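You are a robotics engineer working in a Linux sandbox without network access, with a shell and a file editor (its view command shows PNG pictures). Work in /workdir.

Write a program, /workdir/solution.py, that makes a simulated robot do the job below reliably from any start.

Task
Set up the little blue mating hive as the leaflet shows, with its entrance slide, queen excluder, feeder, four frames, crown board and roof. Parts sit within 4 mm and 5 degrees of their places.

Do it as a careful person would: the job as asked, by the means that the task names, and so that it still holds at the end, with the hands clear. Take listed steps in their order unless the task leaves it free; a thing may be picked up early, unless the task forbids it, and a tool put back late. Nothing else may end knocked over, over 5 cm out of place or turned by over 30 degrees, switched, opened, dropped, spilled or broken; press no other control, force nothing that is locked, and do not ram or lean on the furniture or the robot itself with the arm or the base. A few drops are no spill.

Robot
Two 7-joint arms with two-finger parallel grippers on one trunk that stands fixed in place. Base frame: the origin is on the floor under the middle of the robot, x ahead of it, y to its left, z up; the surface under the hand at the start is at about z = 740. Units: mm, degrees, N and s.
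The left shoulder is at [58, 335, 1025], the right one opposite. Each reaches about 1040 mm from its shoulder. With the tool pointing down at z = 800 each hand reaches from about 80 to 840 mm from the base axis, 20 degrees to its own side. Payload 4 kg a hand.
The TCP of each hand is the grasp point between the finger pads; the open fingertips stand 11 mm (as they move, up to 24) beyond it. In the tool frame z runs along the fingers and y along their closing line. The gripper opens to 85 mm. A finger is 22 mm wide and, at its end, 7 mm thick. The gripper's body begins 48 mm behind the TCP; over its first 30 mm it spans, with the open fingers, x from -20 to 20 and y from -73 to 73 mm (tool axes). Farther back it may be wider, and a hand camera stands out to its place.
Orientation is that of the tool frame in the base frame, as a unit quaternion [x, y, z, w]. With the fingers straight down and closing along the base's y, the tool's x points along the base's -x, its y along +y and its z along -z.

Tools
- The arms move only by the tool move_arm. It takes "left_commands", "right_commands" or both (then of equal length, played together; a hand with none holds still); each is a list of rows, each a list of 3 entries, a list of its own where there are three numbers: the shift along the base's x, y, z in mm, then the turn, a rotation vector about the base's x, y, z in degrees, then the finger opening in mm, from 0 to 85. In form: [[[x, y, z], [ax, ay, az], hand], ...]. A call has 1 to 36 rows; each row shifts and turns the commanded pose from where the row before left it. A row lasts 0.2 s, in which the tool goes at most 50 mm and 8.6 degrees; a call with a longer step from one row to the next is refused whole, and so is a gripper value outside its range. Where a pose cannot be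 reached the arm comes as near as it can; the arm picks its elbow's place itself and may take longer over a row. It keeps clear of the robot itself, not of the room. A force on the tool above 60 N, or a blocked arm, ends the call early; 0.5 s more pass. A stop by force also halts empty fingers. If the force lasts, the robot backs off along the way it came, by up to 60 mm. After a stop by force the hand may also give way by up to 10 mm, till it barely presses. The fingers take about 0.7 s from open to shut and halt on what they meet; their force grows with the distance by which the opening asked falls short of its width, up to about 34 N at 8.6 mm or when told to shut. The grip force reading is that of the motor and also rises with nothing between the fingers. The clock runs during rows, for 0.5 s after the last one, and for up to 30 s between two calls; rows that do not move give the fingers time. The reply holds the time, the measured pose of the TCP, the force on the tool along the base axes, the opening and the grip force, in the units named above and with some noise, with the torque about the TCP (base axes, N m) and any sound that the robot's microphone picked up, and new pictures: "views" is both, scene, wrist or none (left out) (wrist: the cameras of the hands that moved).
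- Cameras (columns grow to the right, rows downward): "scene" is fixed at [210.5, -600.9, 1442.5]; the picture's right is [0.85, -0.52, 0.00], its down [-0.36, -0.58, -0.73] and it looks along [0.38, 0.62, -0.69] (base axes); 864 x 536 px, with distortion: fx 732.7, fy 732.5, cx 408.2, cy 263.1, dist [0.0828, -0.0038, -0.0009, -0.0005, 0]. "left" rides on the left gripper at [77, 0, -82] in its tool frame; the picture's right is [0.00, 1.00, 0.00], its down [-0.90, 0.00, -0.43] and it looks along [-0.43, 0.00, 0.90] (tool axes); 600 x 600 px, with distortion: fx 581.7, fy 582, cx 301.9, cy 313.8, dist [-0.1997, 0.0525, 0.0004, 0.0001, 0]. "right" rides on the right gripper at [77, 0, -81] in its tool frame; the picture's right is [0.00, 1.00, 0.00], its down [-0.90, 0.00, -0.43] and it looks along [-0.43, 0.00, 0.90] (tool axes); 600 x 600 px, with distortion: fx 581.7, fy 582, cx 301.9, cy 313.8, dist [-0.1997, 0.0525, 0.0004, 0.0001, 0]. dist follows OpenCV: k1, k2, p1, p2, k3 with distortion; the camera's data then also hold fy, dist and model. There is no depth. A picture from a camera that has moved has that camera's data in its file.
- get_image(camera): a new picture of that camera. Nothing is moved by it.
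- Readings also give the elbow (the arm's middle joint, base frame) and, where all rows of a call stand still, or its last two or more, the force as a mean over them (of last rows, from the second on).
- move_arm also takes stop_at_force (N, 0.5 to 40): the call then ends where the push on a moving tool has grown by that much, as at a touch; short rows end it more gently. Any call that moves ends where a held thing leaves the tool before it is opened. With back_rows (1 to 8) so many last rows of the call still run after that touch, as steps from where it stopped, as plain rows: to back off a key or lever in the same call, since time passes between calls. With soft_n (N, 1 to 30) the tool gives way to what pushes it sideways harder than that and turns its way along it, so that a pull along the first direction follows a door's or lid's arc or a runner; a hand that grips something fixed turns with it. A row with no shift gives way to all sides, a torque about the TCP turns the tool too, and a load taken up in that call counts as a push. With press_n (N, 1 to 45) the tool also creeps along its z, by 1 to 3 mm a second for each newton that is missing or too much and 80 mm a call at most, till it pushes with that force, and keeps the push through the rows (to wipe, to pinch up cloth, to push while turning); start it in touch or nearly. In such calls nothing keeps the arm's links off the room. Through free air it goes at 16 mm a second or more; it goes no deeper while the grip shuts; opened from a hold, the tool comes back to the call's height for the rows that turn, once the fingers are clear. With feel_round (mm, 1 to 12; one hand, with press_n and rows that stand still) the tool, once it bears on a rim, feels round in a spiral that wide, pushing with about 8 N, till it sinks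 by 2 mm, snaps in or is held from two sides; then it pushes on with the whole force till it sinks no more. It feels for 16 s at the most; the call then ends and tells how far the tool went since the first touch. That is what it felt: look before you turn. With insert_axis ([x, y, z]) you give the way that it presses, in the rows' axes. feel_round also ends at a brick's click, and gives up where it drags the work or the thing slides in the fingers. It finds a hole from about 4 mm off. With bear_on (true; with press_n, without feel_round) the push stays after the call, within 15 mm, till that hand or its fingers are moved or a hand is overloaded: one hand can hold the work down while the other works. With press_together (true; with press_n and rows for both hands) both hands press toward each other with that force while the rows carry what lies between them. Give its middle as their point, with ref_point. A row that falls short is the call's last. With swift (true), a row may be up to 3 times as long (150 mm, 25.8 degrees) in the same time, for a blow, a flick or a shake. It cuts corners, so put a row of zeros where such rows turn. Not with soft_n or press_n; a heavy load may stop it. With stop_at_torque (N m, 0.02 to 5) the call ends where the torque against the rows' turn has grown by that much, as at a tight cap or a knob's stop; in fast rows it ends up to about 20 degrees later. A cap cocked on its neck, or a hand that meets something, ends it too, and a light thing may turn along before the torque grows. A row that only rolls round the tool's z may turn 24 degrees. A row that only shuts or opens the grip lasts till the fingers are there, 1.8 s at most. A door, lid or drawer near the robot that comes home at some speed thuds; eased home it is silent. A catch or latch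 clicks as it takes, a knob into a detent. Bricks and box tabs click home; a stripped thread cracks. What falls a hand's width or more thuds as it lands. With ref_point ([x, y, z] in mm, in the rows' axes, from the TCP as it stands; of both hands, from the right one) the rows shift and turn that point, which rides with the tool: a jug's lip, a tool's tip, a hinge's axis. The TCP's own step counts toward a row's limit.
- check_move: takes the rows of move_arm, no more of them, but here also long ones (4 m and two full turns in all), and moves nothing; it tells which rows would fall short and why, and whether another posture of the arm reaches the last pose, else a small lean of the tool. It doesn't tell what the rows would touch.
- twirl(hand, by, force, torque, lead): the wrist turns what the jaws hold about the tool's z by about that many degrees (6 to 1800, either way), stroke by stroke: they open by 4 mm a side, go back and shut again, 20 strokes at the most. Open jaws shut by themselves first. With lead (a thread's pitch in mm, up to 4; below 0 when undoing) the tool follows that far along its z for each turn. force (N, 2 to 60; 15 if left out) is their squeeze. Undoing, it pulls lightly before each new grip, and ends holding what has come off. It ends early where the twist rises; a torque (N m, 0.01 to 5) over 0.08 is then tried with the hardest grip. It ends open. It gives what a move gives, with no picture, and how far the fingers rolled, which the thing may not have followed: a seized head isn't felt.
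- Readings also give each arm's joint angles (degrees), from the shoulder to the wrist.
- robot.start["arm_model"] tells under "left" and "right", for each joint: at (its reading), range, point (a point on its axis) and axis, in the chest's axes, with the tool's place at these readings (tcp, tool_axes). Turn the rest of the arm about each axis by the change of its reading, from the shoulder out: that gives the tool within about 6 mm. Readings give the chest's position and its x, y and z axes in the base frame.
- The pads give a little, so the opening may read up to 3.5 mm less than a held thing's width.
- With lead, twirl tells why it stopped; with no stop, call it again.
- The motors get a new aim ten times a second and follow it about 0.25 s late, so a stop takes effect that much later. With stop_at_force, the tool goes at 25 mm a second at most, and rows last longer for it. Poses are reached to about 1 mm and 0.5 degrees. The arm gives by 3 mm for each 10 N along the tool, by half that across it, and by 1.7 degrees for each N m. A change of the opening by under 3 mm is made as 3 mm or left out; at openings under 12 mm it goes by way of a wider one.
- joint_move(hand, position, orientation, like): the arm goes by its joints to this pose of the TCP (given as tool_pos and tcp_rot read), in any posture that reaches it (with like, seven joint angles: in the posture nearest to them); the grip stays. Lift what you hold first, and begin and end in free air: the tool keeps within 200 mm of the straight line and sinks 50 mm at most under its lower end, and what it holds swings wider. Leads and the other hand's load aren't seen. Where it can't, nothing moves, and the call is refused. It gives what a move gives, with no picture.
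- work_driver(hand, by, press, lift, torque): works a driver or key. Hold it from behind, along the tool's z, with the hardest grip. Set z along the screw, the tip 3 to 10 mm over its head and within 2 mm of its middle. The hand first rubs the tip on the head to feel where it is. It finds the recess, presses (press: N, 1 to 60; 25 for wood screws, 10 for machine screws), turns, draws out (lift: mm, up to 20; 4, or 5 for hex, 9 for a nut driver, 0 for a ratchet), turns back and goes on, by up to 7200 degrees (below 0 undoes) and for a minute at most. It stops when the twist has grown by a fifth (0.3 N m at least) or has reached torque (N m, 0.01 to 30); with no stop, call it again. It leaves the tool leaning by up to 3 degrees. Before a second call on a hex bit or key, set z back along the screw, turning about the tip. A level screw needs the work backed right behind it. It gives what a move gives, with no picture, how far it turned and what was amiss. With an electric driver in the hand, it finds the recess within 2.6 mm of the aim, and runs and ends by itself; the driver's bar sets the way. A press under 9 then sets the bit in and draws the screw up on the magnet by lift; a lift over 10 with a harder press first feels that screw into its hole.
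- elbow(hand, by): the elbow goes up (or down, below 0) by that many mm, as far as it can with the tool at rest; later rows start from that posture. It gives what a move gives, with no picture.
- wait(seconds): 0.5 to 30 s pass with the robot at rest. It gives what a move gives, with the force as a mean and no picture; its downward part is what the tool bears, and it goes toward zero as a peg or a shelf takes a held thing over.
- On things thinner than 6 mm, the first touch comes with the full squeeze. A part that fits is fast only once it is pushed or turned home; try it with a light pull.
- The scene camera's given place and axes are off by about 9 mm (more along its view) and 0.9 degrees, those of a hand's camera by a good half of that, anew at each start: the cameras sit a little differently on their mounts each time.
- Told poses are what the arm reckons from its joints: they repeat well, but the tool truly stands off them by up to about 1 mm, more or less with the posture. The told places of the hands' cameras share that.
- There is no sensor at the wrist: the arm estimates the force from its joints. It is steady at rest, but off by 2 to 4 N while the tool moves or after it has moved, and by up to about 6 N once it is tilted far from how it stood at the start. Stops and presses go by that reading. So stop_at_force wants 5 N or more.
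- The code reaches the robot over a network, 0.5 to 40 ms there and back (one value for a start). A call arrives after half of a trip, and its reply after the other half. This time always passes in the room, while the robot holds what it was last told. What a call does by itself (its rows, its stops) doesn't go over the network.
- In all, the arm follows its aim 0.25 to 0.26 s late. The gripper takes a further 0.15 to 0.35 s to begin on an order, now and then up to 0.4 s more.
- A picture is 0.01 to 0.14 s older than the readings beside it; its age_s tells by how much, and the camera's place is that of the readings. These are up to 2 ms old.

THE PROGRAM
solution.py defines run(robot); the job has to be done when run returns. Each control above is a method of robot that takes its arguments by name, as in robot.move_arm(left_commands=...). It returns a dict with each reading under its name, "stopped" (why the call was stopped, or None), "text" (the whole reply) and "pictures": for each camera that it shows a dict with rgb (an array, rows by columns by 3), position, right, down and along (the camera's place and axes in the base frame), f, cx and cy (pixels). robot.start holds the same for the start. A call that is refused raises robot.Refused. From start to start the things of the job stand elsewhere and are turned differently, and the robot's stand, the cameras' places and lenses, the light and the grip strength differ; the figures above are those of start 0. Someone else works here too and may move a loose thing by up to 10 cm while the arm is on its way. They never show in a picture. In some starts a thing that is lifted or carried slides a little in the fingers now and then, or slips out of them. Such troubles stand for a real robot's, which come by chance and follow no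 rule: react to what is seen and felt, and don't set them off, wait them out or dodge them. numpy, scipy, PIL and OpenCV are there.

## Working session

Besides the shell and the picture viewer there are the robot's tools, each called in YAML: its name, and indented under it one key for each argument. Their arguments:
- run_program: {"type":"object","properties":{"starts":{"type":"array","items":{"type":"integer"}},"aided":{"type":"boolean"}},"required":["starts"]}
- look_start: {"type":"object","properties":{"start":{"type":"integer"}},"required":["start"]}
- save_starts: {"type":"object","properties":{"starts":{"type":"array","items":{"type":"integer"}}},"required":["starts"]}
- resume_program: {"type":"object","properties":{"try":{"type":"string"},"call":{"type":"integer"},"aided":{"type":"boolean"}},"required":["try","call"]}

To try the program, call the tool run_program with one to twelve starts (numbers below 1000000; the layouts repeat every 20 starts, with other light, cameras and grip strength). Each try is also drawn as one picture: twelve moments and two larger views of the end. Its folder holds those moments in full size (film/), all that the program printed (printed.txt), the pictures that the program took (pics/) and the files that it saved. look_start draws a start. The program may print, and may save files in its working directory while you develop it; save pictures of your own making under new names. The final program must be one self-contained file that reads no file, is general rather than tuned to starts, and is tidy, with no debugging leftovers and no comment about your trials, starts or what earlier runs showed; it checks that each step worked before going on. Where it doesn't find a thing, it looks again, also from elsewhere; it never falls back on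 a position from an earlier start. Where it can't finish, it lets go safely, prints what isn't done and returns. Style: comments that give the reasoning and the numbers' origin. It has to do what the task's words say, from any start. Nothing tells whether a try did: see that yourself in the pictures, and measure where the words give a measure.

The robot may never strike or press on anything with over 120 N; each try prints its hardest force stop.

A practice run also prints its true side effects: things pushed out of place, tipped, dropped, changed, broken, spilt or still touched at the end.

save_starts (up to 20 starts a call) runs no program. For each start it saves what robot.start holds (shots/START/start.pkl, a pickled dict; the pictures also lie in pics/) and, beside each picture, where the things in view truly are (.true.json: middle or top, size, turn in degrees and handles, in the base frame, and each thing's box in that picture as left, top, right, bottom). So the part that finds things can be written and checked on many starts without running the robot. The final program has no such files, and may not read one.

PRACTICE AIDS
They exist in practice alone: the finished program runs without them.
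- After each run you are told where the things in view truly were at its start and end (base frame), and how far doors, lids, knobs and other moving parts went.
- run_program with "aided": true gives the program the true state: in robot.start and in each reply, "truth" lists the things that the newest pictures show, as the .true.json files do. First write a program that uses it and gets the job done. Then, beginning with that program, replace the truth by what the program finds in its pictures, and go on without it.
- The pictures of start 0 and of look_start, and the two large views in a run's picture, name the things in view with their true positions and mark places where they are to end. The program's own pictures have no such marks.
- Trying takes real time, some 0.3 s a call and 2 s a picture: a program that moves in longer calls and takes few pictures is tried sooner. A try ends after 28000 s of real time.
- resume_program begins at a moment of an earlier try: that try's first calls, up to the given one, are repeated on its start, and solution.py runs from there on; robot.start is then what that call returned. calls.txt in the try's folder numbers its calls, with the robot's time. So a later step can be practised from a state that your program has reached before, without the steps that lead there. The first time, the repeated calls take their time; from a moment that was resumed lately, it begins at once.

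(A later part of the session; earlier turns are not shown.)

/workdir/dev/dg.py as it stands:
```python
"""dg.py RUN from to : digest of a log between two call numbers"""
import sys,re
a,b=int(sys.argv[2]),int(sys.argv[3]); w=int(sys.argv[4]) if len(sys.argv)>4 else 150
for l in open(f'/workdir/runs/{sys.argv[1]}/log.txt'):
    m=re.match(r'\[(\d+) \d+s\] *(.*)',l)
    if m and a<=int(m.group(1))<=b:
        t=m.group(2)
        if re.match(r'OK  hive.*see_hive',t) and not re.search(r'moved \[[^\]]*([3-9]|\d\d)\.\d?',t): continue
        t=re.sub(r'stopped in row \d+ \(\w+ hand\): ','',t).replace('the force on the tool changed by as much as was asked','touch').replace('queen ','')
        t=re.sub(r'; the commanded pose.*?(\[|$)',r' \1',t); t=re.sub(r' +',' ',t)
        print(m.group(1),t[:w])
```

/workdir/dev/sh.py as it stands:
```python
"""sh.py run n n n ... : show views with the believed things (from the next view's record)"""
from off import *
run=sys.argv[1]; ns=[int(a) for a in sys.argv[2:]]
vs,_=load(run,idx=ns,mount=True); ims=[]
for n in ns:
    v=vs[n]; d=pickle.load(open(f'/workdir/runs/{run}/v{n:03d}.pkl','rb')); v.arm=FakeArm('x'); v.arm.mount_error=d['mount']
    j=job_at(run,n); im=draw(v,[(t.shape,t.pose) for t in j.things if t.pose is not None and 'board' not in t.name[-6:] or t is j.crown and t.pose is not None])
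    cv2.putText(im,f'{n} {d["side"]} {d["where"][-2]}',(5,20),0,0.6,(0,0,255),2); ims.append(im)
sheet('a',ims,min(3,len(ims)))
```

run_program:
  starts: [20,21,22,23,24,25,26,27,28,29,30,31]

```text
start 20: the program ran to its end; ended at 1371 s after 658 calls; force stops 0; side effects: none; picture: runs/022_start20/film.png
truly, at the start (base frame, mm): mating hive middle [614.0, 83.0, 801.0], turned 98.0 degrees; entrance slide middle [524.0, -292.0, 752.0], turned -16.0 degrees; queen excluder middle [625.0, -320.0, 796.0], turned -88.0 degrees; fondant feeder middle [468.0, -94.0, 796.0], turned -174.0 degrees; foundation frame middle [616.0, -109.0, 792.0], turned -88.0 degrees; foundation frame middle [618.0, -159.0, 792.0], turned -88.0 degrees; foundation frame middle [620.0, -209.0, 792.0], turned -88.0 degrees; foundation frame middle [622.0, -259.0, 792.0], turned -88.0 degrees; crown board middle [449.0, 395.0, 759.0], turned -93.0 degrees; hive roof middle [606.0, 386.0, 781.0], turned -93.0 degrees; mating hive fittings board middle [556.0, -217.0, 758.0], turned -88.0 degrees; mating hive parts board middle [534.0, 390.0, 744.0], turned -93.0 degrees
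truly, at the end (base frame, mm): mating hive middle [529.0, 103.0, 801.0], turned -90.0 degrees; entrance slide middle [471.0, 147.0, 787.0], turned -90.0 degrees; hive roof middle [542.0, 101.0, 871.0], turned -90.0 degrees; mating hive parts board middle [534.0, 390.0, 744.0], turned -93.0 degrees; mating hive fittings board middle [556.0, -217.0, 758.0], turned -88.0 degrees
Trying again: the right arm was stopped: stopped in row 19 (right hand): the held thing left the tool; the com
Trying again: the grip on the frame failed: stopped in row 4 (right hand): the force on the tool changed by as
Trying again: lifting the crown board failed: stopped in row 4 (left hand): the held thing left the tool; the 
The roof did not go home: stopped in row 5 (left hand): the force on the tool changed by as much as was asked;
The hive is set up.

start 21: the program ran to its end; ended at 763 s after 397 calls; force stops 0; side effects: none; picture: runs/022_start21/film.png
truly, at the start (base frame, mm): mating hive middle [581.0, 148.0, 801.0], turned 98.0 degrees; entrance slide middle [431.0, -289.0, 747.0], turned -79.0 degrees; queen excluder middle [623.0, -286.0, 796.0], turned -88.0 degrees; fondant feeder middle [491.0, -98.0, 796.0], turned -151.0 degrees; foundation frame middle [618.0, -75.0, 792.0], turned -88.0 degrees; foundation frame middle [619.0, -125.0, 792.0], turned -88.0 degrees; foundation frame middle [620.0, -175.0, 792.0], turned -88.0 degrees; foundation frame middle [622.0, -225.0, 792.0], turned -88.0 degrees; crown board middle [456.0, 448.0, 759.0], turned -95.0 degrees; hive roof middle [613.0, 434.0, 781.0], turned -95.0 degrees; mating hive fittings board middle [556.0, -182.0, 758.0], turned -88.0 degrees; mating hive parts board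 middle [541.0, 441.0, 744.0], turned -95.0 degrees; mating hive leaflet middle [876.0, 215.0, 873.0], turned -92.0 degrees
truly, at the end (base frame, mm): mating hive middle [530.0, 103.0, 801.0], turned -90.0 degrees; entrance slide middle [472.0, 149.0, 787.0], turned -90.0 degrees; hive roof middle [542.0, 102.0, 871.0], turned -90.0 degrees; mating hive parts board middle [541.0, 441.0, 744.0], turned -95.0 degrees; mating hive fittings board middle [556.0, -182.0, 758.0], turned -89.0 degrees
Trying again: the feeder is not where it was
The hive is set up.

start 22: the program ran to its end; ended at 682 s after 391 calls; force stops 0; side effects: none; picture: runs/022_start22/film.png
truly, at the start (base frame, mm): mating hive middle [596.0, -29.0, 801.0], turned -95.0 degrees; entrance slide middle [402.0, -334.0, 761.0], turned -56.0 degrees; queen excluder middle [551.0, -422.0, 796.0], turned -91.0 degrees; fondant feeder middle [418.0, -254.0, 796.0], turned -91.0 degrees; foundation frame middle [554.0, -211.0, 792.0], turned -91.0 degrees; foundation frame middle [553.0, -261.0, 792.0], turned -91.0 degrees; foundation frame middle [553.0, -311.0, 792.0], turned -91.0 degrees; foundation frame middle [552.0, -361.0, 792.0], turned -91.0 degrees; crown board middle [396.0, 243.0, 759.0], turned -88.0 degrees; hive roof middle [553.0, 247.0, 781.0], turned -88.0 degrees; mating hive fittings board middle [488.0, -315.0, 758.0], turned -91.0 degrees; mating hive parts board middle [481.0, 245.0, 744.0], turned -88.0 degrees; mating hive leaflet middle [814.0, -43.0, 873.0], turned -84.0 degrees
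truly, at the end (base frame, mm): mating hive middle [463.0, -25.0, 801.0], turned -90.0 degrees; entrance slide middle [406.0, 19.0, 787.0], turned -90.0 degrees; hive roof middle [476.0, -27.0, 871.0], turned -90.0 degrees; mating hive fittings board middle [488.0, -316.0, 758.0], turned -91.0 degrees; mating hive parts board middle [481.0, 245.0, 744.0], turned -88.0 degrees
Trying again: the grip on the crown board failed: stopped in row 3 (left hand): the force on the tool changed 
The hive is set up.

start 23: the program ran to its end; ended at 393 s after 123 calls; force stops 0; side effects: hive slide on the floor; picture: runs/022_start23/film.png
truly, at the start (base frame, mm): mating hive middle [526.0, 26.0, 801.0], turned 162.0 degrees; entrance slide middle [446.0, -264.0, 752.0], turned 32.0 degrees; queen excluder middle [546.0, -380.0, 796.0], turned -94.0 degrees; fondant feeder middle [396.0, -172.0, 796.0], turned 73.0 degrees; foundation frame middle [561.0, -169.0, 792.0], turned -94.0 degrees; foundation frame middle [557.0, -219.0, 792.0], turned -94.0 degrees; foundation frame middle [554.0, -269.0, 792.0], turned -94.0 degrees; foundation frame middle [551.0, -319.0, 792.0], turned -94.0 degrees; crown board middle [412.0, 330.0, 759.0], turned -83.0 degrees; hive roof middle [568.0, 348.0, 781.0], turned -83.0 degrees; mating hive fittings board middle [489.0, -269.0, 758.0], turned -94.0 degrees; mating hive parts board middle [496.0, 340.0, 744.0], turned -83.0 degrees
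truly, at the end (base frame, mm): mating hive middle [462.0, 15.0, 801.0], turned -90.0 degrees; entrance slide middle [256.0, -325.0, 11.0], turned 26.0 degrees; queen excluder middle [546.0, -380.0, 796.0], turned -94.0 degrees; fondant feeder middle [396.0, -172.0, 796.0], turned 73.0 degrees; foundation frame middle [561.0, -169.0, 792.0], turned -94.0 degrees; foundation frame middle [557.0, -219.0, 792.0], turned -94.0 degrees; foundation frame middle [554.0, -269.0, 792.0], turned -94.0 degrees; foundation frame middle [551.0, -319.0, 792.0], turned -94.0 degrees; crown board middle [412.0, 330.0, 759.0], turned -83.0 degrees; hive roof middle [568.0, 348.0, 781.0], turned -83.0 degrees; mating hive parts board middle [496.0, 340.0, 744.0], turned -83.0 degrees; mating hive fittings board middle [489.0, -269.0, 758.0], turned -94.0 degrees; mating hive leaflet middle [835.0, -33.0, 873.0], turned -81.0 degrees
Trying again: the left arm was stopped: stopped in row 36 (left hand): the held thing left the tool; the comma
DEV dev stop in find

start 24: the program ran to its end; ended at 629 s after 370 calls; force stops 0; side effects: none; picture: runs/022_start24/film.png
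truly, at the start (base frame, mm): mating hive middle [617.0, -17.0, 801.0], turned 172.0 degrees; entrance slide middle [494.0, -433.0, 752.0], turned -92.0 degrees; queen excluder middle [611.0, -403.0, 796.0], turned -88.0 degrees; fondant feeder middle [492.0, -227.0, 796.0], turned 177.0 degrees; foundation frame middle [603.0, -192.0, 792.0], turned -88.0 degrees; foundation frame middle [605.0, -242.0, 792.0], turned -88.0 degrees; foundation frame middle [607.0, -291.0, 792.0], turned -88.0 degrees; foundation frame middle [609.0, -341.0, 792.0], turned -88.0 degrees; crown board middle [460.0, 275.0, 759.0], turned -90.0 degrees; hive roof middle [617.0, 275.0, 781.0], turned -90.0 degrees; mating hive fittings board middle [542.0, -299.0, 758.0], turned -88.0 degrees; mating hive parts board middle [545.0, 275.0, 744.0], turned -90.0 degrees
truly, at the end (base frame, mm): mating hive middle [515.0, 1.0, 801.0], turned -90.0 degrees; hive roof middle [526.0, 0.0, 871.0], turned -90.0 degrees; mating hive fittings board middle [542.0, -299.0, 758.0], turned -88.0 degrees; mating hive parts board middle [545.0, 275.0, 744.0], turned -90.0 degrees
The hive is set up.

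start 25: the program ran to its end; ended at 647 s after 368 calls; force stops 0; side effects: none; picture: runs/022_start25/film.png
truly, at the start (base frame, mm): mating hive middle [456.0, 0.0, 801.0], turned -34.0 degrees; entrance slide middle [420.0, -326.0, 752.0], turned -46.0 degrees; queen excluder middle [510.0, -421.0, 796.0], turned -90.0 degrees; fondant feeder middle [400.0, -186.0, 796.0], turned -34.0 degrees; foundation frame middle [510.0, -210.0, 792.0], turned -90.0 degrees; foundation frame middle [510.0, -260.0, 792.0], turned -90.0 degrees; foundation frame middle [510.0, -310.0, 792.0], turned -90.0 degrees; foundation frame middle [510.0, -360.0, 792.0], turned -90.0 degrees; crown board middle [359.0, 285.0, 759.0], turned -92.0 degrees; hive roof middle [516.0, 280.0, 781.0], turned -92.0 degrees; mating hive fittings board middle [445.0, -315.0, 758.0], turned -90.0 degrees; mating hive parts board middle [444.0, 282.0, 744.0], turned -92.0 degrees; mating hive leaflet middle [784.0, -14.0, 873.0], turned -99.0 degrees
truly, at the end (base frame, mm): mating hive middle [489.0, 5.0, 801.0], turned -90.0 degrees; entrance slide middle [431.0, 50.0, 787.0], turned -90.0 degrees; hive roof middle [499.0, 4.0, 871.0], turned -90.0 degrees; mating hive fittings board middle [445.0, -315.0, 758.0], turned -90.0 degrees; mating hive parts board middle [444.0, 282.0, 744.0], turned -92.0 degrees
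The hive is set up.

start 26: the program ran to its end; ended at 611 s after 361 calls; force stops 0; side effects: none; picture: runs/022_start26/film.png
truly, at the start (base frame, mm): mating hive middle [567.0, -38.0, 801.0], turned -90.0 degrees; entrance slide middle [467.0, -341.0, 752.0], turned -70.0 degrees; queen excluder middle [560.0, -421.0, 796.0], turned -90.0 degrees; fondant feeder middle [454.0, -209.0, 796.0], turned -90.0 degrees; foundation frame middle [560.0, -210.0, 792.0], turned -90.0 degrees; foundation frame middle [560.0, -260.0, 792.0], turned -90.0 degrees; foundation frame middle [560.0, -310.0, 792.0], turned -90.0 degrees; foundation frame middle [560.0, -360.0, 792.0], turned -90.0 degrees; crown board middle [398.0, 254.0, 759.0], turned -84.0 degrees; hive roof middle [555.0, 269.0, 781.0], turned -84.0 degrees; mating hive parts board middle [483.0, 262.0, 744.0], turned -84.0 degrees; mating hive fittings board middle [495.0, -315.0, 758.0], turned -90.0 degrees; mating hive leaflet middle [808.0, -8.0, 873.0], turned -76.0 degrees
truly, at the end (base frame, mm): mating hive middle [468.0, -16.0, 801.0], turned -90.0 degrees; entrance slide middle [410.0, 30.0, 787.0], turned -90.0 degrees; hive roof middle [479.0, -18.0, 871.0], turned -90.0 degrees; mating hive fittings board middle [495.0, -315.0, 758.0], turned -90.0 degrees; mating hive parts board middle [483.0, 262.0, 744.0], turned -84.0 degrees
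The hive is set up.

start 27: the program ran to its end; ended at 1055 s after 285 calls; force stops 0; side effects: none; picture: runs/022_start27/film.png
truly, at the start (base frame, mm): mating hive middle [513.0, 28.0, 801.0], turned -133.0 degrees; entrance slide middle [441.0, -312.0, 761.0], turned -26.0 degrees; queen excluder middle [609.0, -364.0, 796.0], turned -86.0 degrees; fondant feeder middle [497.0, -219.0, 796.0], turned 13.0 degrees; foundation frame middle [597.0, -155.0, 792.0], turned -86.0 degrees; foundation frame middle [600.0, -205.0, 792.0], turned -86.0 degrees; foundation frame middle [603.0, -255.0, 792.0], turned -86.0 degrees; foundation frame middle [606.0, -305.0, 792.0], turned -86.0 degrees; crown board middle [465.0, 346.0, 759.0], turned -100.0 degrees; hive roof middle [619.0, 319.0, 781.0], turned -100.0 degrees; mating hive parts board middle [548.0, 331.0, 744.0], turned -100.0 degrees; mating hive fittings board middle [538.0, -264.0, 758.0], turned -86.0 degrees; mating hive leaflet middle [879.0, 37.0, 873.0], turned -101.0 degrees
truly, at the end (base frame, mm): mating hive middle [513.0, 13.0, 801.0], turned -90.0 degrees; entrance slide middle [459.0, -345.0, 761.0], turned 0.0 degrees; queen excluder middle [609.0, -364.0, 796.0], turned -86.0 degrees; fondant feeder middle [497.0, -219.0, 796.0], turned 13.0 degrees; foundation frame middle [597.0, -155.0, 792.0], turned -86.0 degrees; foundation frame middle [600.0, -205.0, 792.0], turned -86.0 degrees; foundation frame middle [603.0, -255.0, 792.0], turned -86.0 degrees; foundation frame middle [606.0, -305.0, 792.0], turned -86.0 degrees; crown board middle [465.0, 346.0, 759.0], turned -100.0 degrees; hive roof middle [619.0, 319.0, 781.0], turned -100.0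 degrees; mating hive fittings board middle [538.0, -264.0, 758.0], turned -86.0 degrees; mating hive parts board middle [548.0, 331.0, 744.0], turned -100.0 degrees
Trying again: no grip was found for the entrance slide
Trying again: no grip was found for the entrance slide
Trying again: no grip was found for the entrance slide
Trying again: no grip was found for the entrance slide
Trying again: no grip was found for the entrance slide
Trying again: no grip was found for the entrance slide
Trying again: no grip was found for the entrance slide
Trying again: no grip was found for the entrance slide
Trying again: no grip was found for the entrance slide
Trying again: no grip was found for the entrance slide
Trying again: no grip was found for the entrance slide
DEV dev stop

start 28: the program ran to its end; ended at 677 s after 386 calls; force stops 0; side effects: none; picture: runs/022_start28/film.png
truly, at the start (base frame, mm): mating hive middle [666.0, 86.0, 801.0], turned -17.0 degrees; entrance slide middle [487.0, -305.0, 752.0], turned 94.0 degrees; queen excluder middle [637.0, -303.0, 796.0], turned -95.0 degrees; fondant feeder middle [537.0, -133.0, 796.0], turned 53.0 degrees; foundation frame middle [654.0, -93.0, 792.0], turned -95.0 degrees; foundation frame middle [650.0, -142.0, 792.0], turned -95.0 degrees; foundation frame middle [646.0, -192.0, 792.0], turned -95.0 degrees; foundation frame middle [642.0, -242.0, 792.0], turned -95.0 degrees; crown board middle [498.0, 373.0, 759.0], turned -87.0 degrees; hive roof middle [655.0, 381.0, 781.0], turned -87.0 degrees; mating hive fittings board middle [581.0, -192.0, 758.0], turned -95.0 degrees; mating hive parts board middle [583.0, 377.0, 744.0], turned -87.0 degrees
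truly, at the end (base frame, mm): mating hive middle [555.0, 87.0, 801.0], turned -90.0 degrees; hive roof middle [565.0, 86.0, 871.0], turned -90.0 degrees; mating hive parts board middle [583.0, 377.0, 744.0], turned -87.0 degrees
Trying again: the feeder was not seen in the hand
The feeder did not go home: stopped in row 6 (right hand): the force on the tool changed by as much as was ask
The hive is set up.

start 29: the program ran to its end; ended at 685 s after 406 calls; force stops 0; side effects: none; picture: runs/022_start29/film.png
truly, at the start (base frame, mm): mating hive middle [552.0, -106.0, 801.0], turned -159.0 degrees; entrance slide middle [513.0, -395.0, 752.0], turned 67.0 degrees; queen excluder middle [614.0, -477.0, 796.0], turned -89.0 degrees; fondant feeder middle [498.0, -312.0, 796.0], turned 47.0 degrees; foundation frame middle [611.0, -266.0, 792.0], turned -89.0 degrees; foundation frame middle [611.0, -316.0, 792.0], turned -89.0 degrees; foundation frame middle [612.0, -366.0, 792.0], turned -89.0 degrees; foundation frame middle [613.0, -416.0, 792.0], turned -89.0 degrees; crown board middle [453.0, 241.0, 759.0], turned -96.0 degrees; hive roof middle [609.0, 226.0, 781.0], turned -96.0 degrees; mating hive fittings board middle [547.0, -372.0, 758.0], turned -89.0 degrees; mating hive parts board middle [537.0, 233.0, 744.0], turned -96.0 degrees
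truly, at the end (base frame, mm): mating hive middle [520.0, -49.0, 801.0], turned -90.0 degrees; hive roof middle [532.0, -50.0, 871.0], turned -90.0 degrees; mating hive fittings board middle [547.0, -372.0, 758.0], turned -89.0 degrees; mating hive parts board middle [537.0, 233.0, 744.0], turned -96.0 degrees
The frame did not go home: None
The hive is set up.

start 30: the program ran to its end; ended at 584 s after 345 calls; force stops 0; side effects: none; picture: runs/022_start30/film.png
truly, at the start (base frame, mm): mating hive middle [592.0, -39.0, 801.0], turned -96.0 degrees; entrance slide middle [624.0, -463.0, 749.0], turned -166.0 degrees; queen excluder middle [723.0, -421.0, 796.0], turned -88.0 degrees; fondant feeder middle [565.0, -256.0, 796.0], turned -51.0 degrees; foundation frame middle [715.0, -210.0, 792.0], turned -88.0 degrees; foundation frame middle [717.0, -260.0, 792.0], turned -88.0 degrees; foundation frame middle [719.0, -310.0, 792.0], turned -88.0 degrees; foundation frame middle [721.0, -360.0, 792.0], turned -88.0 degrees; crown board middle [562.0, 248.0, 759.0], turned -84.0 degrees; hive roof middle [718.0, 264.0, 781.0], turned -84.0 degrees; mating hive fittings board middle [654.0, -318.0, 758.0], turned -88.0 degrees; mating hive parts board middle [647.0, 257.0, 744.0], turned -84.0 degrees
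truly, at the end (base frame, mm): mating hive middle [592.0, -39.0, 801.0], turned -96.0 degrees; entrance slide middle [540.0, 12.0, 787.0], turned -96.0 degrees; hive roof middle [605.0, -41.0, 871.0], turned -96.0 degrees; mating hive fittings board middle [654.0, -318.0, 758.0], turned -88.0 degrees; mating hive parts board middle [647.0, 257.0, 744.0], turned -84.0 degrees
The hive is set up.

start 31: the program ran to its end; ended at 970 s after 501 calls; force stops 0; side effects: none; picture: runs/022_start31/film.png
truly, at the start (base frame, mm): mating hive middle [458.0, 22.0, 801.0], turned -136.0 degrees; entrance slide middle [482.0, -255.0, 752.0], turned -38.0 degrees; queen excluder middle [560.0, -371.0, 796.0], turned -90.0 degrees; fondant feeder middle [422.0, -191.0, 796.0], turned 93.0 degrees; foundation frame middle [560.0, -160.0, 792.0], turned -90.0 degrees; foundation frame middle [560.0, -210.0, 792.0], turned -90.0 degrees; foundation frame middle [560.0, -260.0, 792.0], turned -90.0 degrees; foundation frame middle [560.0, -310.0, 792.0], turned -90.0 degrees; crown board middle [404.0, 320.0, 759.0], turned -87.0 degrees; hive roof middle [560.0, 329.0, 781.0], turned -87.0 degrees; mating hive parts board middle [488.0, 325.0, 744.0], turned -87.0 degrees; mating hive fittings board middle [495.0, -265.0, 758.0], turned -90.0 degrees; mating hive leaflet middle [827.0, -67.0, 873.0], turned -73.0 degrees
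truly, at the end (base frame, mm): hive roof middle [480.0, 13.0, 871.0], turned -91.0 degrees; mating hive parts board middle [488.0, 325.0, 744.0], turned -87.0 degrees; mating hive fittings board middle [495.0, -266.0, 758.0], turned -90.0 degrees
Trying again: the right arm was stopped: stopped in row 19 (right hand): the held thing left the tool; the com
Trying again: the grip on the crown board failed: stopped in row 3 (left hand): the force on the tool changed 
The hive is set up.
```

```bash
cd /workdir; python3 dev/dg.py 022_start23 0 200 220 | grep -vE '^[0-9]+ no .*spot$' | tail -32; tail -42 runs/022_start23/moves.txt | cut -c1-220 | head -24
```

```text
28 OK excluder (544.9 -379.4 746.9 y-94.3 l1.4) 0.98/0.80 moved [ 2. 0.7 -1.1] [-0. 1.4 -0.2] v10 survey
28 OK feeder (396.0 -171.4 748.5 y72.2 l0.1) 0.97/0.71 v10 survey
28 OK entrance slide (426.1 -233.1 749.7 y32.5 l69.5) 0.95/0.85 v10 survey
34 OK entrance slide (425.9 -233.3 749.0 y32.2 l69.4) 0.95/0.85 moved [-0.3 -0.7 -0.2] [-0.1 0.1 -1. ] v13 confirm
38 OK roof (567.6 348.2 747.0 y96.6 l0.3) 0.99/0.89 v15 survey
38 OK crown board (411.8 330.5 748.5 y96.6 l0.2) 0.99/0.99 v15 survey
38 OK parts board (495.5 339.7 738.8 y-83.4 l0.1) 0.98/0.97 v15 survey
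38 carrying right grip[15] w12 at [ 0. 50. 105.7] z[0.0, 0.0, -1.0] to (472.1 15.9 740.0 y-90.0 l0.0) at 760.0 n24 0.3cpu
40 OK hive (522.9 15.1 740.0 y161.2 l0.1) 0.85/0.97 moved [-0.6 -0.2 -0. ] [ 0.1 -0. -0.3] v16 last_look
48 shut_on hive opening 11.9 F[ 0.8 -2.1 1.9] 0.0cpu
61 OK hive (472.4 14.5 740.2 y-89.9 l0.1) 0.95/0.73 moved [0.3 0.5 0.2] [-0. -0.1 -0.1] v19 confirm
61 meeting None 0.0cpu
61 meeting None 0.0cpu
61 meeting (402.7 -304.7 870.3 y159.9 l12.8) grip[8] w16 at [ 0. -25.6 73.8] z[0.0, 0.57, -0.82] 0.3cpu
61 choose_grip entrance slide right grip[394] w40 at [ 0. 12.3 36.5] z[0.0, -0.94, -0.34] lean 1 3.8cpu
64 OK entrance slide (426.4 -233.5 750.1 y32.0 l69.6) 0.91/0.93 moved [0.3 0.8 0.8] [ 0.1 -0.2 -0.2] v20 last_look
72 shut_on entrance slide opening 40.0 F[ 0.1 -1.1 0.4] 0.0cpu
73 meeting (402.7 -304.7 870.3 y159.9 l12.8) grip[8] w16 at [ 0. -25.6 73.8] z[0.0, 0.57, -0.82] 0.3cpu
77 swing_to left True 0.0cpu
80 OK entrance slide (403.1 -304.0 869.6 y158.8 l13.3) 0.92/0.98 moved [-1. -0.2 -0.5] [ 0.9 -0.1 -0.8] v22 <genexpr>
87 shut_on entrance slide opening 15.8 F[ 3.5 -0.2 0.9] 0.0cpu
87 let_go entrance slide over seat 117.6 F [ 0. -0.7 1.3]
93 swing_to right True 0.0cpu
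95 STOP left the held thing left the tool [ 1.8 0.2 -1.2] ['go', 'travel', '_move']
95 PRINT Trying again: the left arm was stopped: the held thing left the tool 
96 find entrance slide
103 no entrance slide (408.0 -35.0 862.0 y-21.1 l29.4) 0.28/0.01 moved [-11.5 7.5 -5.4] [-1.4 6.8 4.5] v25 find
109 no entrance slide (414.3 -26.7 867.8 y-9.4 l23.1) 0.45/0.01 moved [-6.8 14.8 2.8] [ 4.5 11.5 18.8] v28 find
111 swing_to right True 0.0cpu
117 no entrance slide (408.2 -40.9 853.5 y-12.3 l42.7) 0.36/0.01 moved [-12.5 6.2 -15.6] [-13.3 1.9 12.5] v31 find
123 no entrance slide (421.9 -60.0 892.0 y-27.7 l48.7) 0.30/0.01 moved [ 20.5 -16.8 5. ] [-11.5 -11.6 -11.7] v34 find
123 PRINT DEV dev stop in find
      err [0.6 1.  1. ] 0.0deg
88 t223.2 right [ 406.7 -314.5  907.2] J[-77, 56, -52, 120, -26, 46, 117] dJ52 F[-0.3 -1.6  0.7] open 49.7 jaw 50 ['let_go', 'grip', '_move']  
      err [ 0.6 -0.5  0. ] 0.2deg
89 t224.5 right [ 401.3 -336.   918.5] J[-80, 54, -52, 117, -25, 51, 116] dJ52 F[0.5 0.  0.5] open 49.7 jaw 50 ['_letgo', 'let_go', '_move']  
90 t225.4 right [ 393.2 -365.7  933.9] J[-83, 53, -52, 114, -23, 58, 115] dJ52 F[-0.1 -1.4  1.2] open 49.7 jaw 50 ['_letgo', 'let_go', '_move']  
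      err [-0.   0.7  0.1] 0.0deg
91 t227.0 right [ 379.1 -417.6  959.5] J[-87, 51, -51, 107, -21, 69, 114] dJ51 F[-0.4 -0.6  2.2] open 49.7 jaw 50 ['fit', 'hand_over', '_move']  
      err [-0.2  0.3 -0.6] 0.1deg
92 t227.8 right [ 379.2 -417.5  959.5] J[-87, 51, -51, 107, -21, 69, 114] dJ51 F[-0.5 -0.6  2.2] open 49.7 jaw 50 ['rest', 'travel', '_move']  
93 t233.8 right [ 400.  -469.8 1050.2] J[-24, 9, -2, 96, 0, 75, 22] dJ2 F[ 1.4 -2.1  0.3] open 49.7 jaw 50 ['rest', 'travel', 'g']  
94 t234.7 right [ 400.  -469.7 1050.2] J[-24, 9, -2, 96, 0, 75, 22] dJ2 F[ 1.4 -2.1  0.3] open 49.7 jaw 50 ['rest', 'travel', '_move']  
95 t242.6 left [388.8 -24.5 945.7] J[53, 23, -10, 103, 36, 49, 25] dJ10 F[ 1.8  0.2 -1.2] open 0.0 jaw 0 ['go', 'travel', '_move'] stopped in row 36 (left hand): the held thing left the tool; the commanded pose is now th
      err [ 12.2 -84.1   5.9] 69.9deg
96 t243.7 left [388.9 -24.5 945.7] J[53, 23, -10, 103, 36, 49, 25] dJ10 F[ 1.8  0.1 -1.2] open 15.8 jaw 16 ['recover', 'grip', '_move']  
97 t249.0 left [ 400.5  471.  1050.1] J[-2, 9, 25, 97, -4, 75, 27] dJ25 F[0.8 0.4 0.8] open 15.8 jaw 16 ['rest', 'travel', '_move']  
      err [0.5 1.  0.1] 0.3deg
98 t255.3 right [ 339.8   41.6 1055.6] J[28, 27, -41, 76, 17, 83, 64] dJ41 F[ 1.2 -0.6  0.5] open 85.3 jaw 85.0 ['go', 'travel', '_move']  
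      err [-0.5  1.5 -1.3] 0.3deg
100 t259.1 right [ 379.1  -54.8 1072. ] J[15, -1, -25, 108, -1, 48, 1] dJ26 F[ 0.6 -2.  -0.2] open 85.3 jaw 85.0 ['go', 'travel', '_move']  
      err [-0.1 -2.3  0.9] 0.2deg
102 t262.9 right [ 466.  -103.7 1056.2] J[22, 22, -11, 77, 4, 81, -81] dJ11 F[ 0.6 -1.4  0.2] open 85.3 jaw 85.0 ['go', 'travel', '_move']  
      err [ 0.5  0.3 -0.7] 0.3deg
104 t295.2 right [ 421.6 -215.6 1007.5] J[-1, 12, -3, 104, -21, 67, -77] dJ3 F[ 0.8 -1.8  0. ] open 85.3 jaw 85.0 ['go', 'travel', '_move']  
      err [-0.6  0.4  0. ] 0.3deg
```

```bash
cd /workdir && python3 dev/dg.py 022_start27 0 160 220 | grep -vE '^[0-9]+ no .*spot$' | tail -42
```

```text
85 choose_push None 15.5cpu
85 choose_grip None 1.4cpu
85 choose_push None 17.3cpu
85 PRINT Trying again: no grip was found for the entrance slide
91 OK excluder (610.9 -366.1 746.6 y-86.6 l1.9) 0.94/0.70 moved [ 0.8 0.3 -1. ] [-0. -0.4 -0.1] v29 take_stock
91 OK feeder (498.2 -219.4 747.4 y13.1 l0.3) 0.90/0.74 moved [ 0.3 0.1 -0.3] [ 0.1 -0.2 -0. ] v29 take_stock
91 find entrance slide
97 OK entrance slide (450.9 -310.2 764.9 y0.0 l90.1) 0.81/0.86 moved [-0.3 -0. -0.1] [-0.1 -0.1 -1.1] v32 find
103 swing_to right True 0.0cpu
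105 OK entrance slide (451.3 -310.3 765.5 y-0.3 l90.3) 0.84/0.90 moved [0.8 0.1 0. ] [ 0.2 -0.2 1.3] v35 confirm
105 check_seat entrance slide SEATED=False [] 12.1cpu
105 choose_grip None 2.5cpu
105 choose_push None 16.0cpu
105 choose_grip None 1.5cpu
105 choose_push None 17.6cpu
105 PRINT Trying again: no grip was found for the entrance slide
111 OK feeder (500.1 -219.2 748.3 y13.1 l1.6) 0.91/0.77 moved [ 2. -0.2 0.9] [-0.1 -1.3 -0. ] v38 take_stock
111 find entrance slide
115 swing_to right True 0.0cpu
119 OK entrance slide (451.2 -310.1 764.9 y0.1 l90.0) 0.81/0.91 moved [-0.6 -0.3 -0.1] [-0.2 0.2 -1.2] v41 find
125 OK entrance slide (450.9 -310.1 765.0 y-0.3 l90.3) 0.82/0.95 moved [-0. 0.3 -0. ] [ 0.2 -0.2 0.7] v44 confirm
125 check_seat entrance slide SEATED=False [] 12.1cpu
125 choose_grip None 2.7cpu
125 choose_push None 16.0cpu
125 choose_grip None 1.6cpu
125 choose_push None 17.7cpu
125 PRINT Trying again: no grip was found for the entrance slide
131 OK feeder (498.9 -218.8 747.7 y13.1 l0.9) 0.90/0.72 moved [-1.2 0.6 -0.5] [ 0.1 0.7 -0. ] v47 take_stock
131 find entrance slide
137 OK entrance slide (451.5 -310.1 765.5 y-0.0 l90.1) 0.83/0.89 moved [ 0.7 -0.3 -0. ] [-0.1 0.1 0.3] v50 find
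143 swing_to right True 0.0cpu
145 OK entrance slide (451.0 -310.3 765.3 y0.2 l90.0) 0.85/0.90 moved [-0.5 0.4 0.2] [ 0. 0.1 -0.1] v53 confirm
145 check_seat entrance slide SEATED=False [] 11.6cpu
145 choose_grip None 2.3cpu
145 choose_push None 16.3cpu
145 choose_grip None 1.4cpu
145 choose_push None 17.7cpu
145 PRINT Trying again: no grip was found for the entrance slide
151 OK feeder (499.8 -219.1 748.2 y13.0 l1.4) 0.90/0.75 moved [ 0.9 -0.4 0.4] [-0. -0.5 -0.1] v56 take_stock
151 find entrance slide
155 swing_to right True 0.0cpu
159 OK entrance slide (451.3 -309.8 765.5 y-0.2 l90.3) 0.84/0.94 moved [ 0.4 -0.2 -0.5] [ 0.1 -0.2 -0.3] v59 find
```

```bash
cd /workdir && python3 dev/dg.py 022_start27 0 86 220 | grep -vE '^[0-9]+ no .*spot$' | tail -28; cd dev; python3 sh.py 022_start27 11 12 13 30 31 32
```

```text
23 OK fittings board (539.1 -263.5 738.9 y-86.5 l0.2) 0.88/0.99 v7 spot
29 OK frame (597.6 -155.2 747.1 y-86.5 l0.2) 0.89/0.98 moved [ 0.5 0.1 -0.9] [ 0.2 0.1 -0.1] v10 survey
29 OK frame (600.4 -204.9 747.2 y-86.6 l0.3) 0.82/0.98 moved [ 0.2 -0.2 -0.8] [ 0.1 0.3 -0.1] v10 survey
29 OK frame (603.6 -255.1 747.3 y-86.6 l0.1) 0.94/0.99 moved [ 0.6 -0.1 -0.7] [ 0.1 0.1 -0.1] v10 survey
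29 OK frame (606.8 -305.5 747.1 y-86.5 l0.3) 0.95/1.00 moved [ 1.1 -0. -0.9] [ 0.2 -0.2 -0.1] v10 survey
29 OK excluder (610.5 -365.3 747.6 y-86.5 l1.4) 0.98/0.71 moved [ 1. 0.1 -0.4] [ 0.3 -1.4 -0. ] v10 survey
29 OK feeder (497.9 -219.6 747.7 y13.1 l0.1) 0.91/0.70 v10 spot
29 OK entrance slide (448.0 -277.5 763.1 y-24.7 l89.3) 0.77/0.80 v10 spot
35 OK entrance slide (448.6 -277.5 765.2 y-26.6 l90.3) 0.83/0.91 moved [ 2.1 0.6 -0.3] [ 0.2 -1. 0.5] v13 confirm
39 OK roof (619.2 318.1 747.4 y80.0 l0.1) 0.98/0.80 v15 survey
39 OK crown board (465.0 344.9 747.7 y80.0 l0.1) 0.98/1.00 v15 survey
39 OK parts board (548.2 330.1 738.9 y-100.0 l0.0) 0.96/0.97 v15 survey
39 carrying left grip[4] w12 at [ 0. -50. 105.7] z[0.0, 0.0, -1.0] to (524.1 13.3 740.0 y-90.0 l0.0) at 760.0 n11 0.3cpu
41 OK hive (521.0 20.3 739.7 y-132.9 l0.1) 0.89/0.97 moved [-0. -0.4 -0.3] [-0. -0.1 -0. ] v16 last_look
49 shut_on hive opening 12.0 F[ 2.7 1.6 -0.1] 0.0cpu
61 OK hive (523.9 12.5 740.5 y-90.2 l0.1) 0.95/0.62 moved [-0.5 -0.5 0.5] [ 0.1 -0. 0.2] v19 confirm
61 choose_grip None 4.8cpu
61 choose_push right [ 433. -262.6 781.8] -> [ 433. -386.6 781.8] 1.0cpu
65 OK entrance slide (448.9 -277.7 766.2 y-28.5 l91.0) 0.90/0.63 moved [1. 0.2 0.1] [-0.1 -1. 0.1] v20 last_look
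72 find entrance slide
78 no entrance slide (456.1 -364.7 760.3 y-36.4 l90.2) 0.25/0.02 moved [-10.9 5.3 -36.2] [-8.3 -4.5 -4.1] v23 find
78 OK entrance slide (451.0 -310.2 764.4 y0.4 l90.0) 0.78/0.88 moved [-23.5 31.7 -82.6] [22.4 15.4 -1.5] v23 spot
85 OK entrance slide (451.0 -310.3 765.2 y0.2 l90.0) 0.82/0.95 moved [0.6 0.4 0.1] [-0.1 -0.1 1.2] v26 confirm
85 choose_grip None 2.6cpu
85 choose_push None 15.5cpu
85 choose_grip None 1.4cpu
85 choose_push None 17.3cpu
85 PRINT Trying again: no grip was found for the entrance slide
```

View /workdir/tmp/a.png

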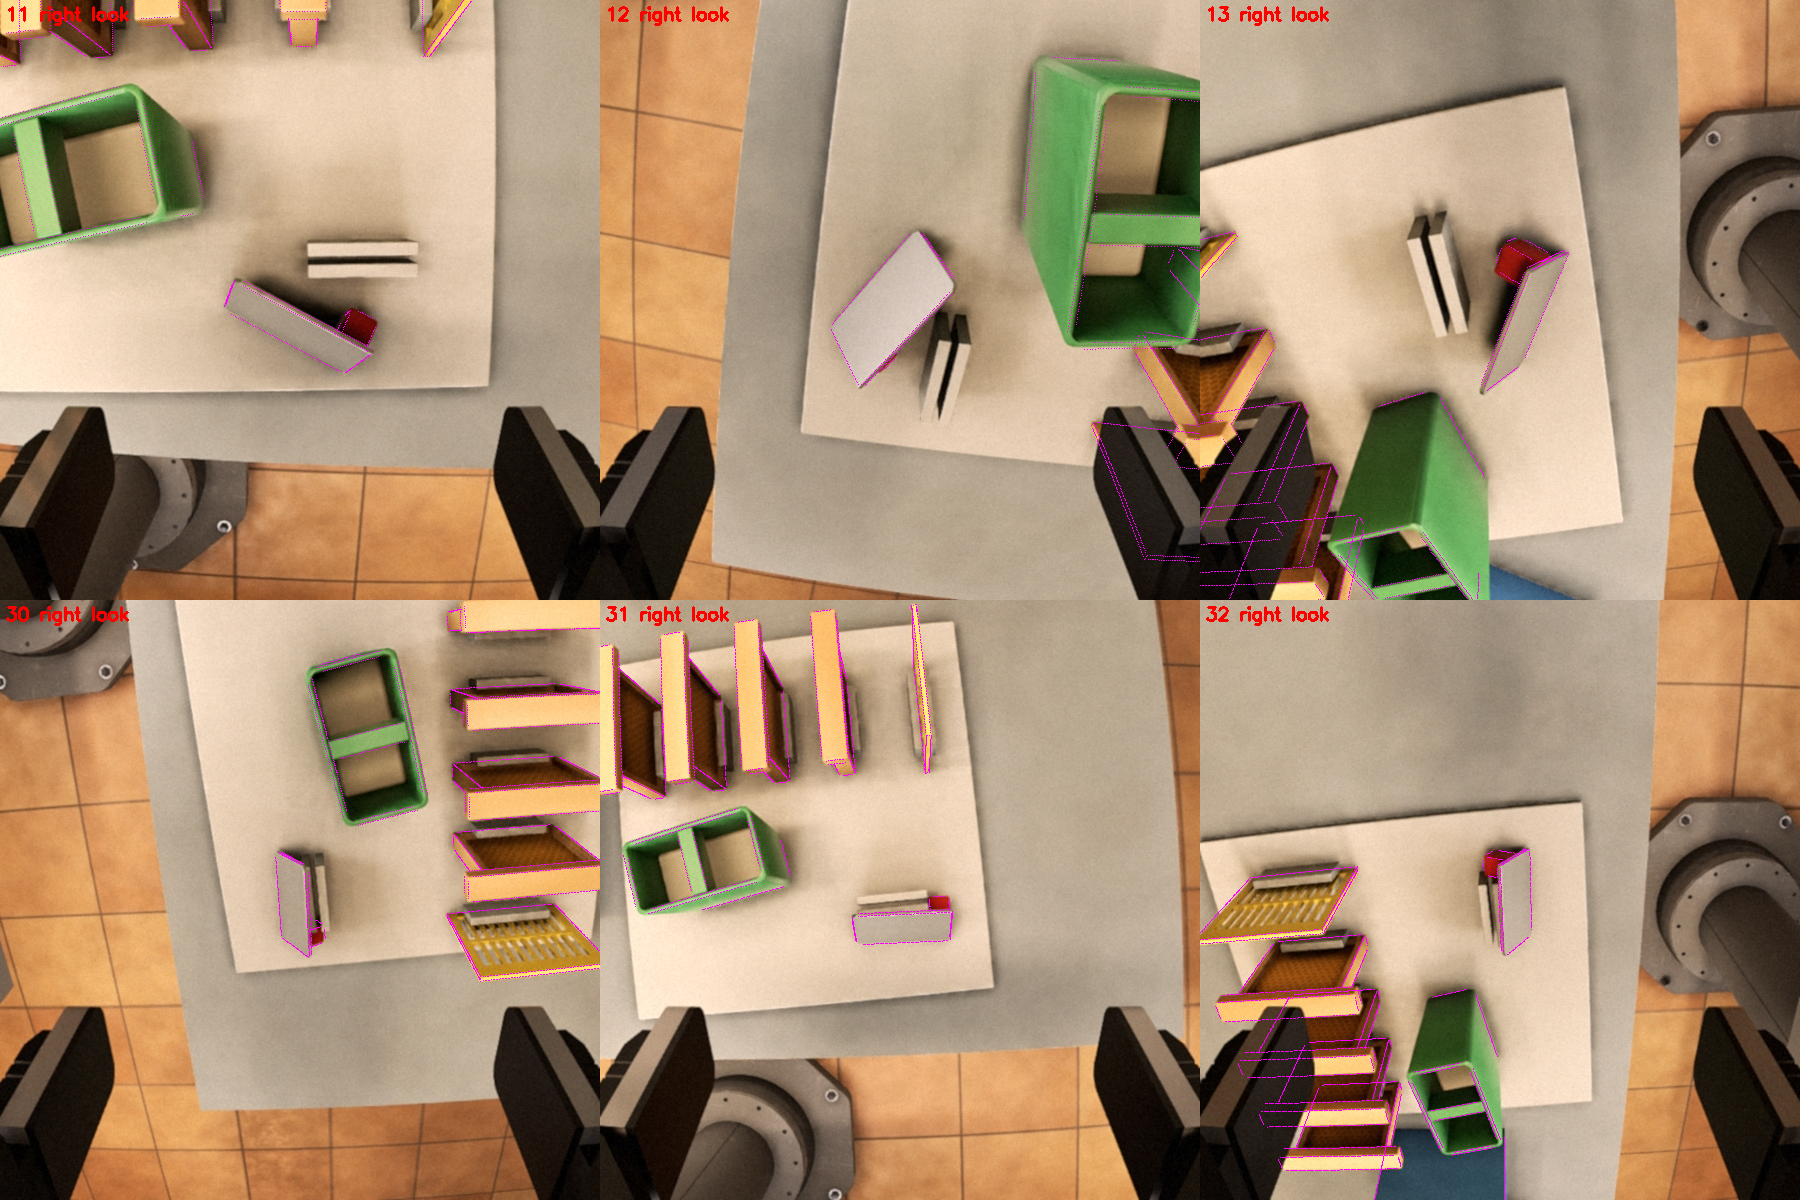

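View /workdir/runs/022_start23/film.png

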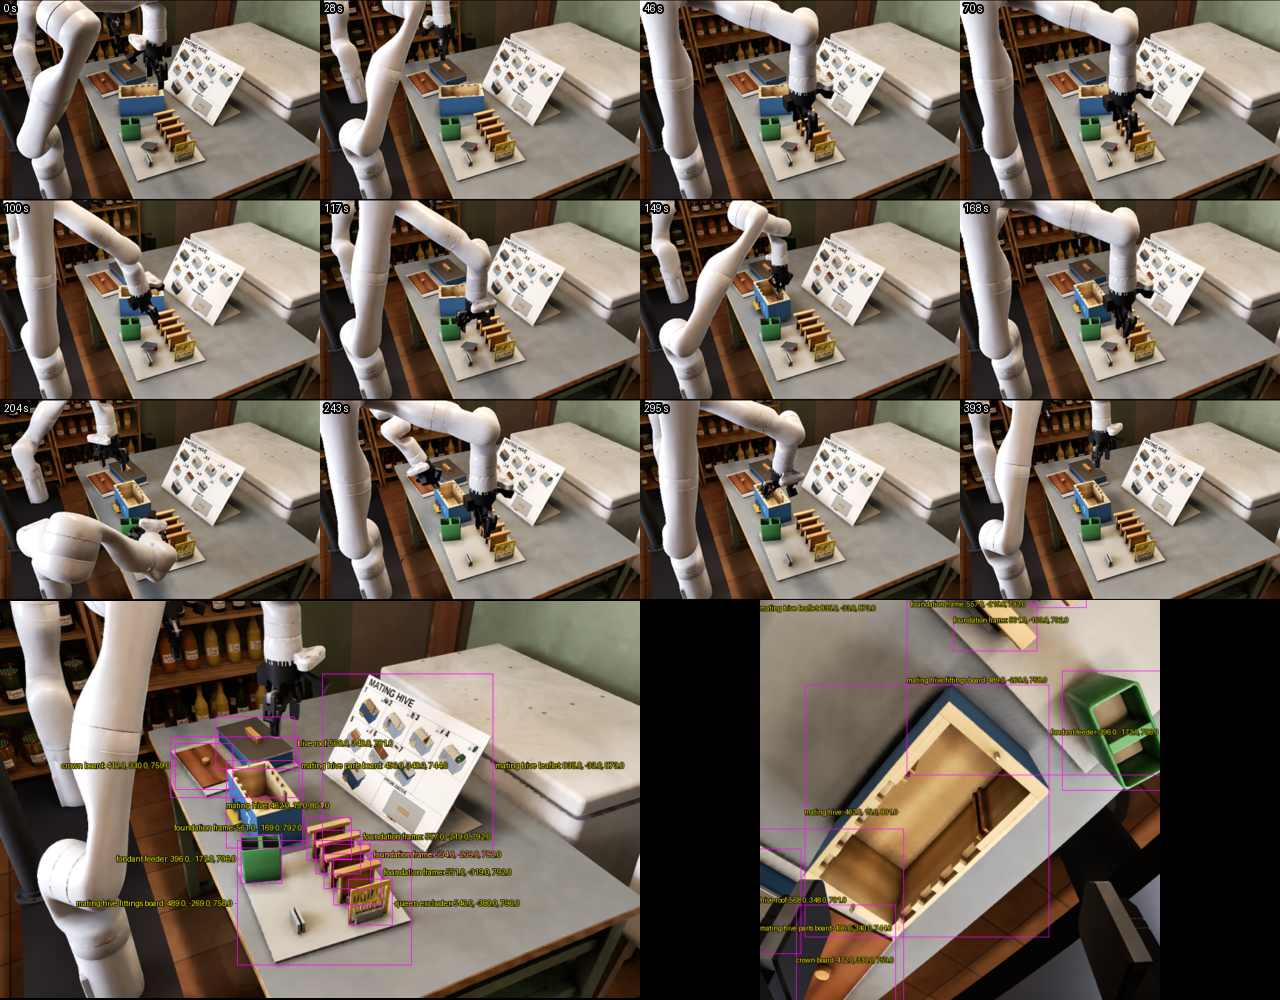

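```bash
cd /workdir && python3 dev/ev.py 022 | cut -c1-230; sed -n 93,97p runs/022_start23/calls.txt | cut -c1-300; grep -n "95 " runs/022_start23/moves.txt | cut -c1-600 | head -3
```

```text
== 022_start20
  slid [176 431s]     entrance slide  [ 1.3 -3.3 -3.8] [-3.3 -1.3 -1.7]
  SLIP [213 484s] S queen excluder dt 6 moved [-51. 231. 118.] 0 ['go', 'travel', '_move'] stopped in row 19 (ri
   [371 818s] PRINT Trying again: the grip on the frame failed: stopped in row 4 (right hand): the force on the t
  slid [441 1003s]    frame  [-0.2  0.2  0.1] [-0.2  3.9 -0.3]
  slid [489 1093s]    frame  [ 1.5 -5.4  0.8] [-0.7 -1.7 -1.5]
  slid [493 1099s]    frame  [ 0.2 -9.7 -0.9] [1.8 1.  2.9]
  slid [500 1118s]    frame  [-1.3 -3.5 -3.2] [ 1.8  0.4 -0.6]
  SLIP [566 1211s]  crown board dt 2 moved [ 0.  0. 30.] 0 ['fetch', 'take', '_move'] stopped in row 4 (le
   [633 1334s] PRINT The roof did not go home: stopped in row 5 (left hand): the force on the tool changed by as 
  slid [637 1336s]    roof  [-0.3 -0.7 -5.3] [-0.5 -0.4 -0.2]
   [656 1356s] PRINT The hive is set up.
== 022_start21
   [154 370s] PRINT Trying again: the feeder is not where it was
   [395 750s] PRINT The hive is set up.
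== 022_start22
   [311 545s] PRINT Trying again: the grip on the crown board failed: stopped in row 3 (left hand): the force on 
   [389 667s] PRINT The hive is set up.
== 022_start23
  SLIP [95 243s] ST entrance slide dt 21 moved [-40. 251.   7.] 0 ['go', 'travel', '_move'] stopped in row 36 (le
   [123 393s] PRINT DEV dev stop in find
== 022_start24
  slid [319 558s]     crown board  [-1.4  0.6 -5.5] [-0.2  0.2  5.1]
   [368 618s] PRINT The hive is set up.
== 022_start25
   [366 633s] PRINT The hive is set up.
== 022_start26
   [359 597s] PRINT The hive is set up.
== 022_start27
   [85 255s] PRINT Trying again: no grip was found for the entrance slide
   [105 336s] PRINT Trying again: no grip was found for the entrance slide
   [125 415s] PRINT Trying again: no grip was found for the entrance slide
   [145 496s] PRINT Trying again: no grip was found for the entrance slide
   [165 575s] PRINT Trying again: no grip was found for the entrance slide
   [185 655s] PRINT Trying again: no grip was found for the entrance slide
   [205 732s] PRINT Trying again: no grip was found for the entrance slide
   [225 812s] PRINT Trying again: no grip was found for the entrance slide
   [245 893s] PRINT Trying again: no grip was found for the entrance slide
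   [265 975s] PRINT Trying again: no grip was found for the entrance slide
   [285 1055s] PRINT Trying again: no grip was found for the entrance slide
   [285 1055s] PRINT DEV dev stop
== 022_start28
   [157 335s] PRINT Trying again: the feeder was not seen in the hand
  slid [161 346s]     feeder  [-0.1 -3.2 -2.4] [-1.2 -0.2  0.6]
   [174 366s] PRINT The feeder did not go home: stopped in row 6 (right hand): the force on the tool changed by a
  slid [178 368s]     feeder  [0.3 4.  1.5] [ 2.   0.4 -1.2]
   [384 663s] PRINT The hive is set up.
== 022_start29
   [227 446s] PRINT The frame did not go home: None
   [404 671s] PRINT The hive is set up.
== 022_start30
  slid [73 199s]      entrance slide  [ 2.3 -1.3  1.5] [ 0.1  0.1 -0.5]
   [343 571s] PRINT The hive is set up.
== 022_start31
  slid [128 314s]     entrance slide  [ 0.6  7.3 -0.5] [3.8 0.1 0.1]
  slid [202 419s]     feeder  [ 1.2 -0.3 -4.9] [ 0.1 -0.1  0.3]
  SLIP [298 559s] S frame dt 6 moved [-67. 233. 117.] 0 ['go', 'travel', '_move'] stopped in row 19 (ri
  slid [338 721s]     frame  [ 0.7 -7.8  1.3] [ 4.2 -0.2  0.3]
  slid [355 756s]     frame  [-1.9  5.1 -1.4] [ 4.2  0.8 -0.3]
   [415 826s] PRINT Trying again: the grip on the crown board failed: stopped in row 3 (left hand): the force on 
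  slid [450 899s]     crown board  [ 1.8 -0.7  0.6] [ 4.2 -0.1 -0.4]
   [499 956s] PRINT The hive is set up.
93 233.8 s joint_move
94 234.7 s move_arm
95 242.6 s move_arm
96 243.7 s move_arm
97 249.0 s move_arm
111:95 t242.6 left [388.8 -24.5 945.7] J[53, 23, -10, 103, 36, 49, 25] dJ10 F[ 1.8  0.2 -1.2] open 0.0 jaw 0 ['go', 'travel', '_move'] stopped in row 36 (left hand): the held thing left the tool; the commanded pose is now the measured one 
```

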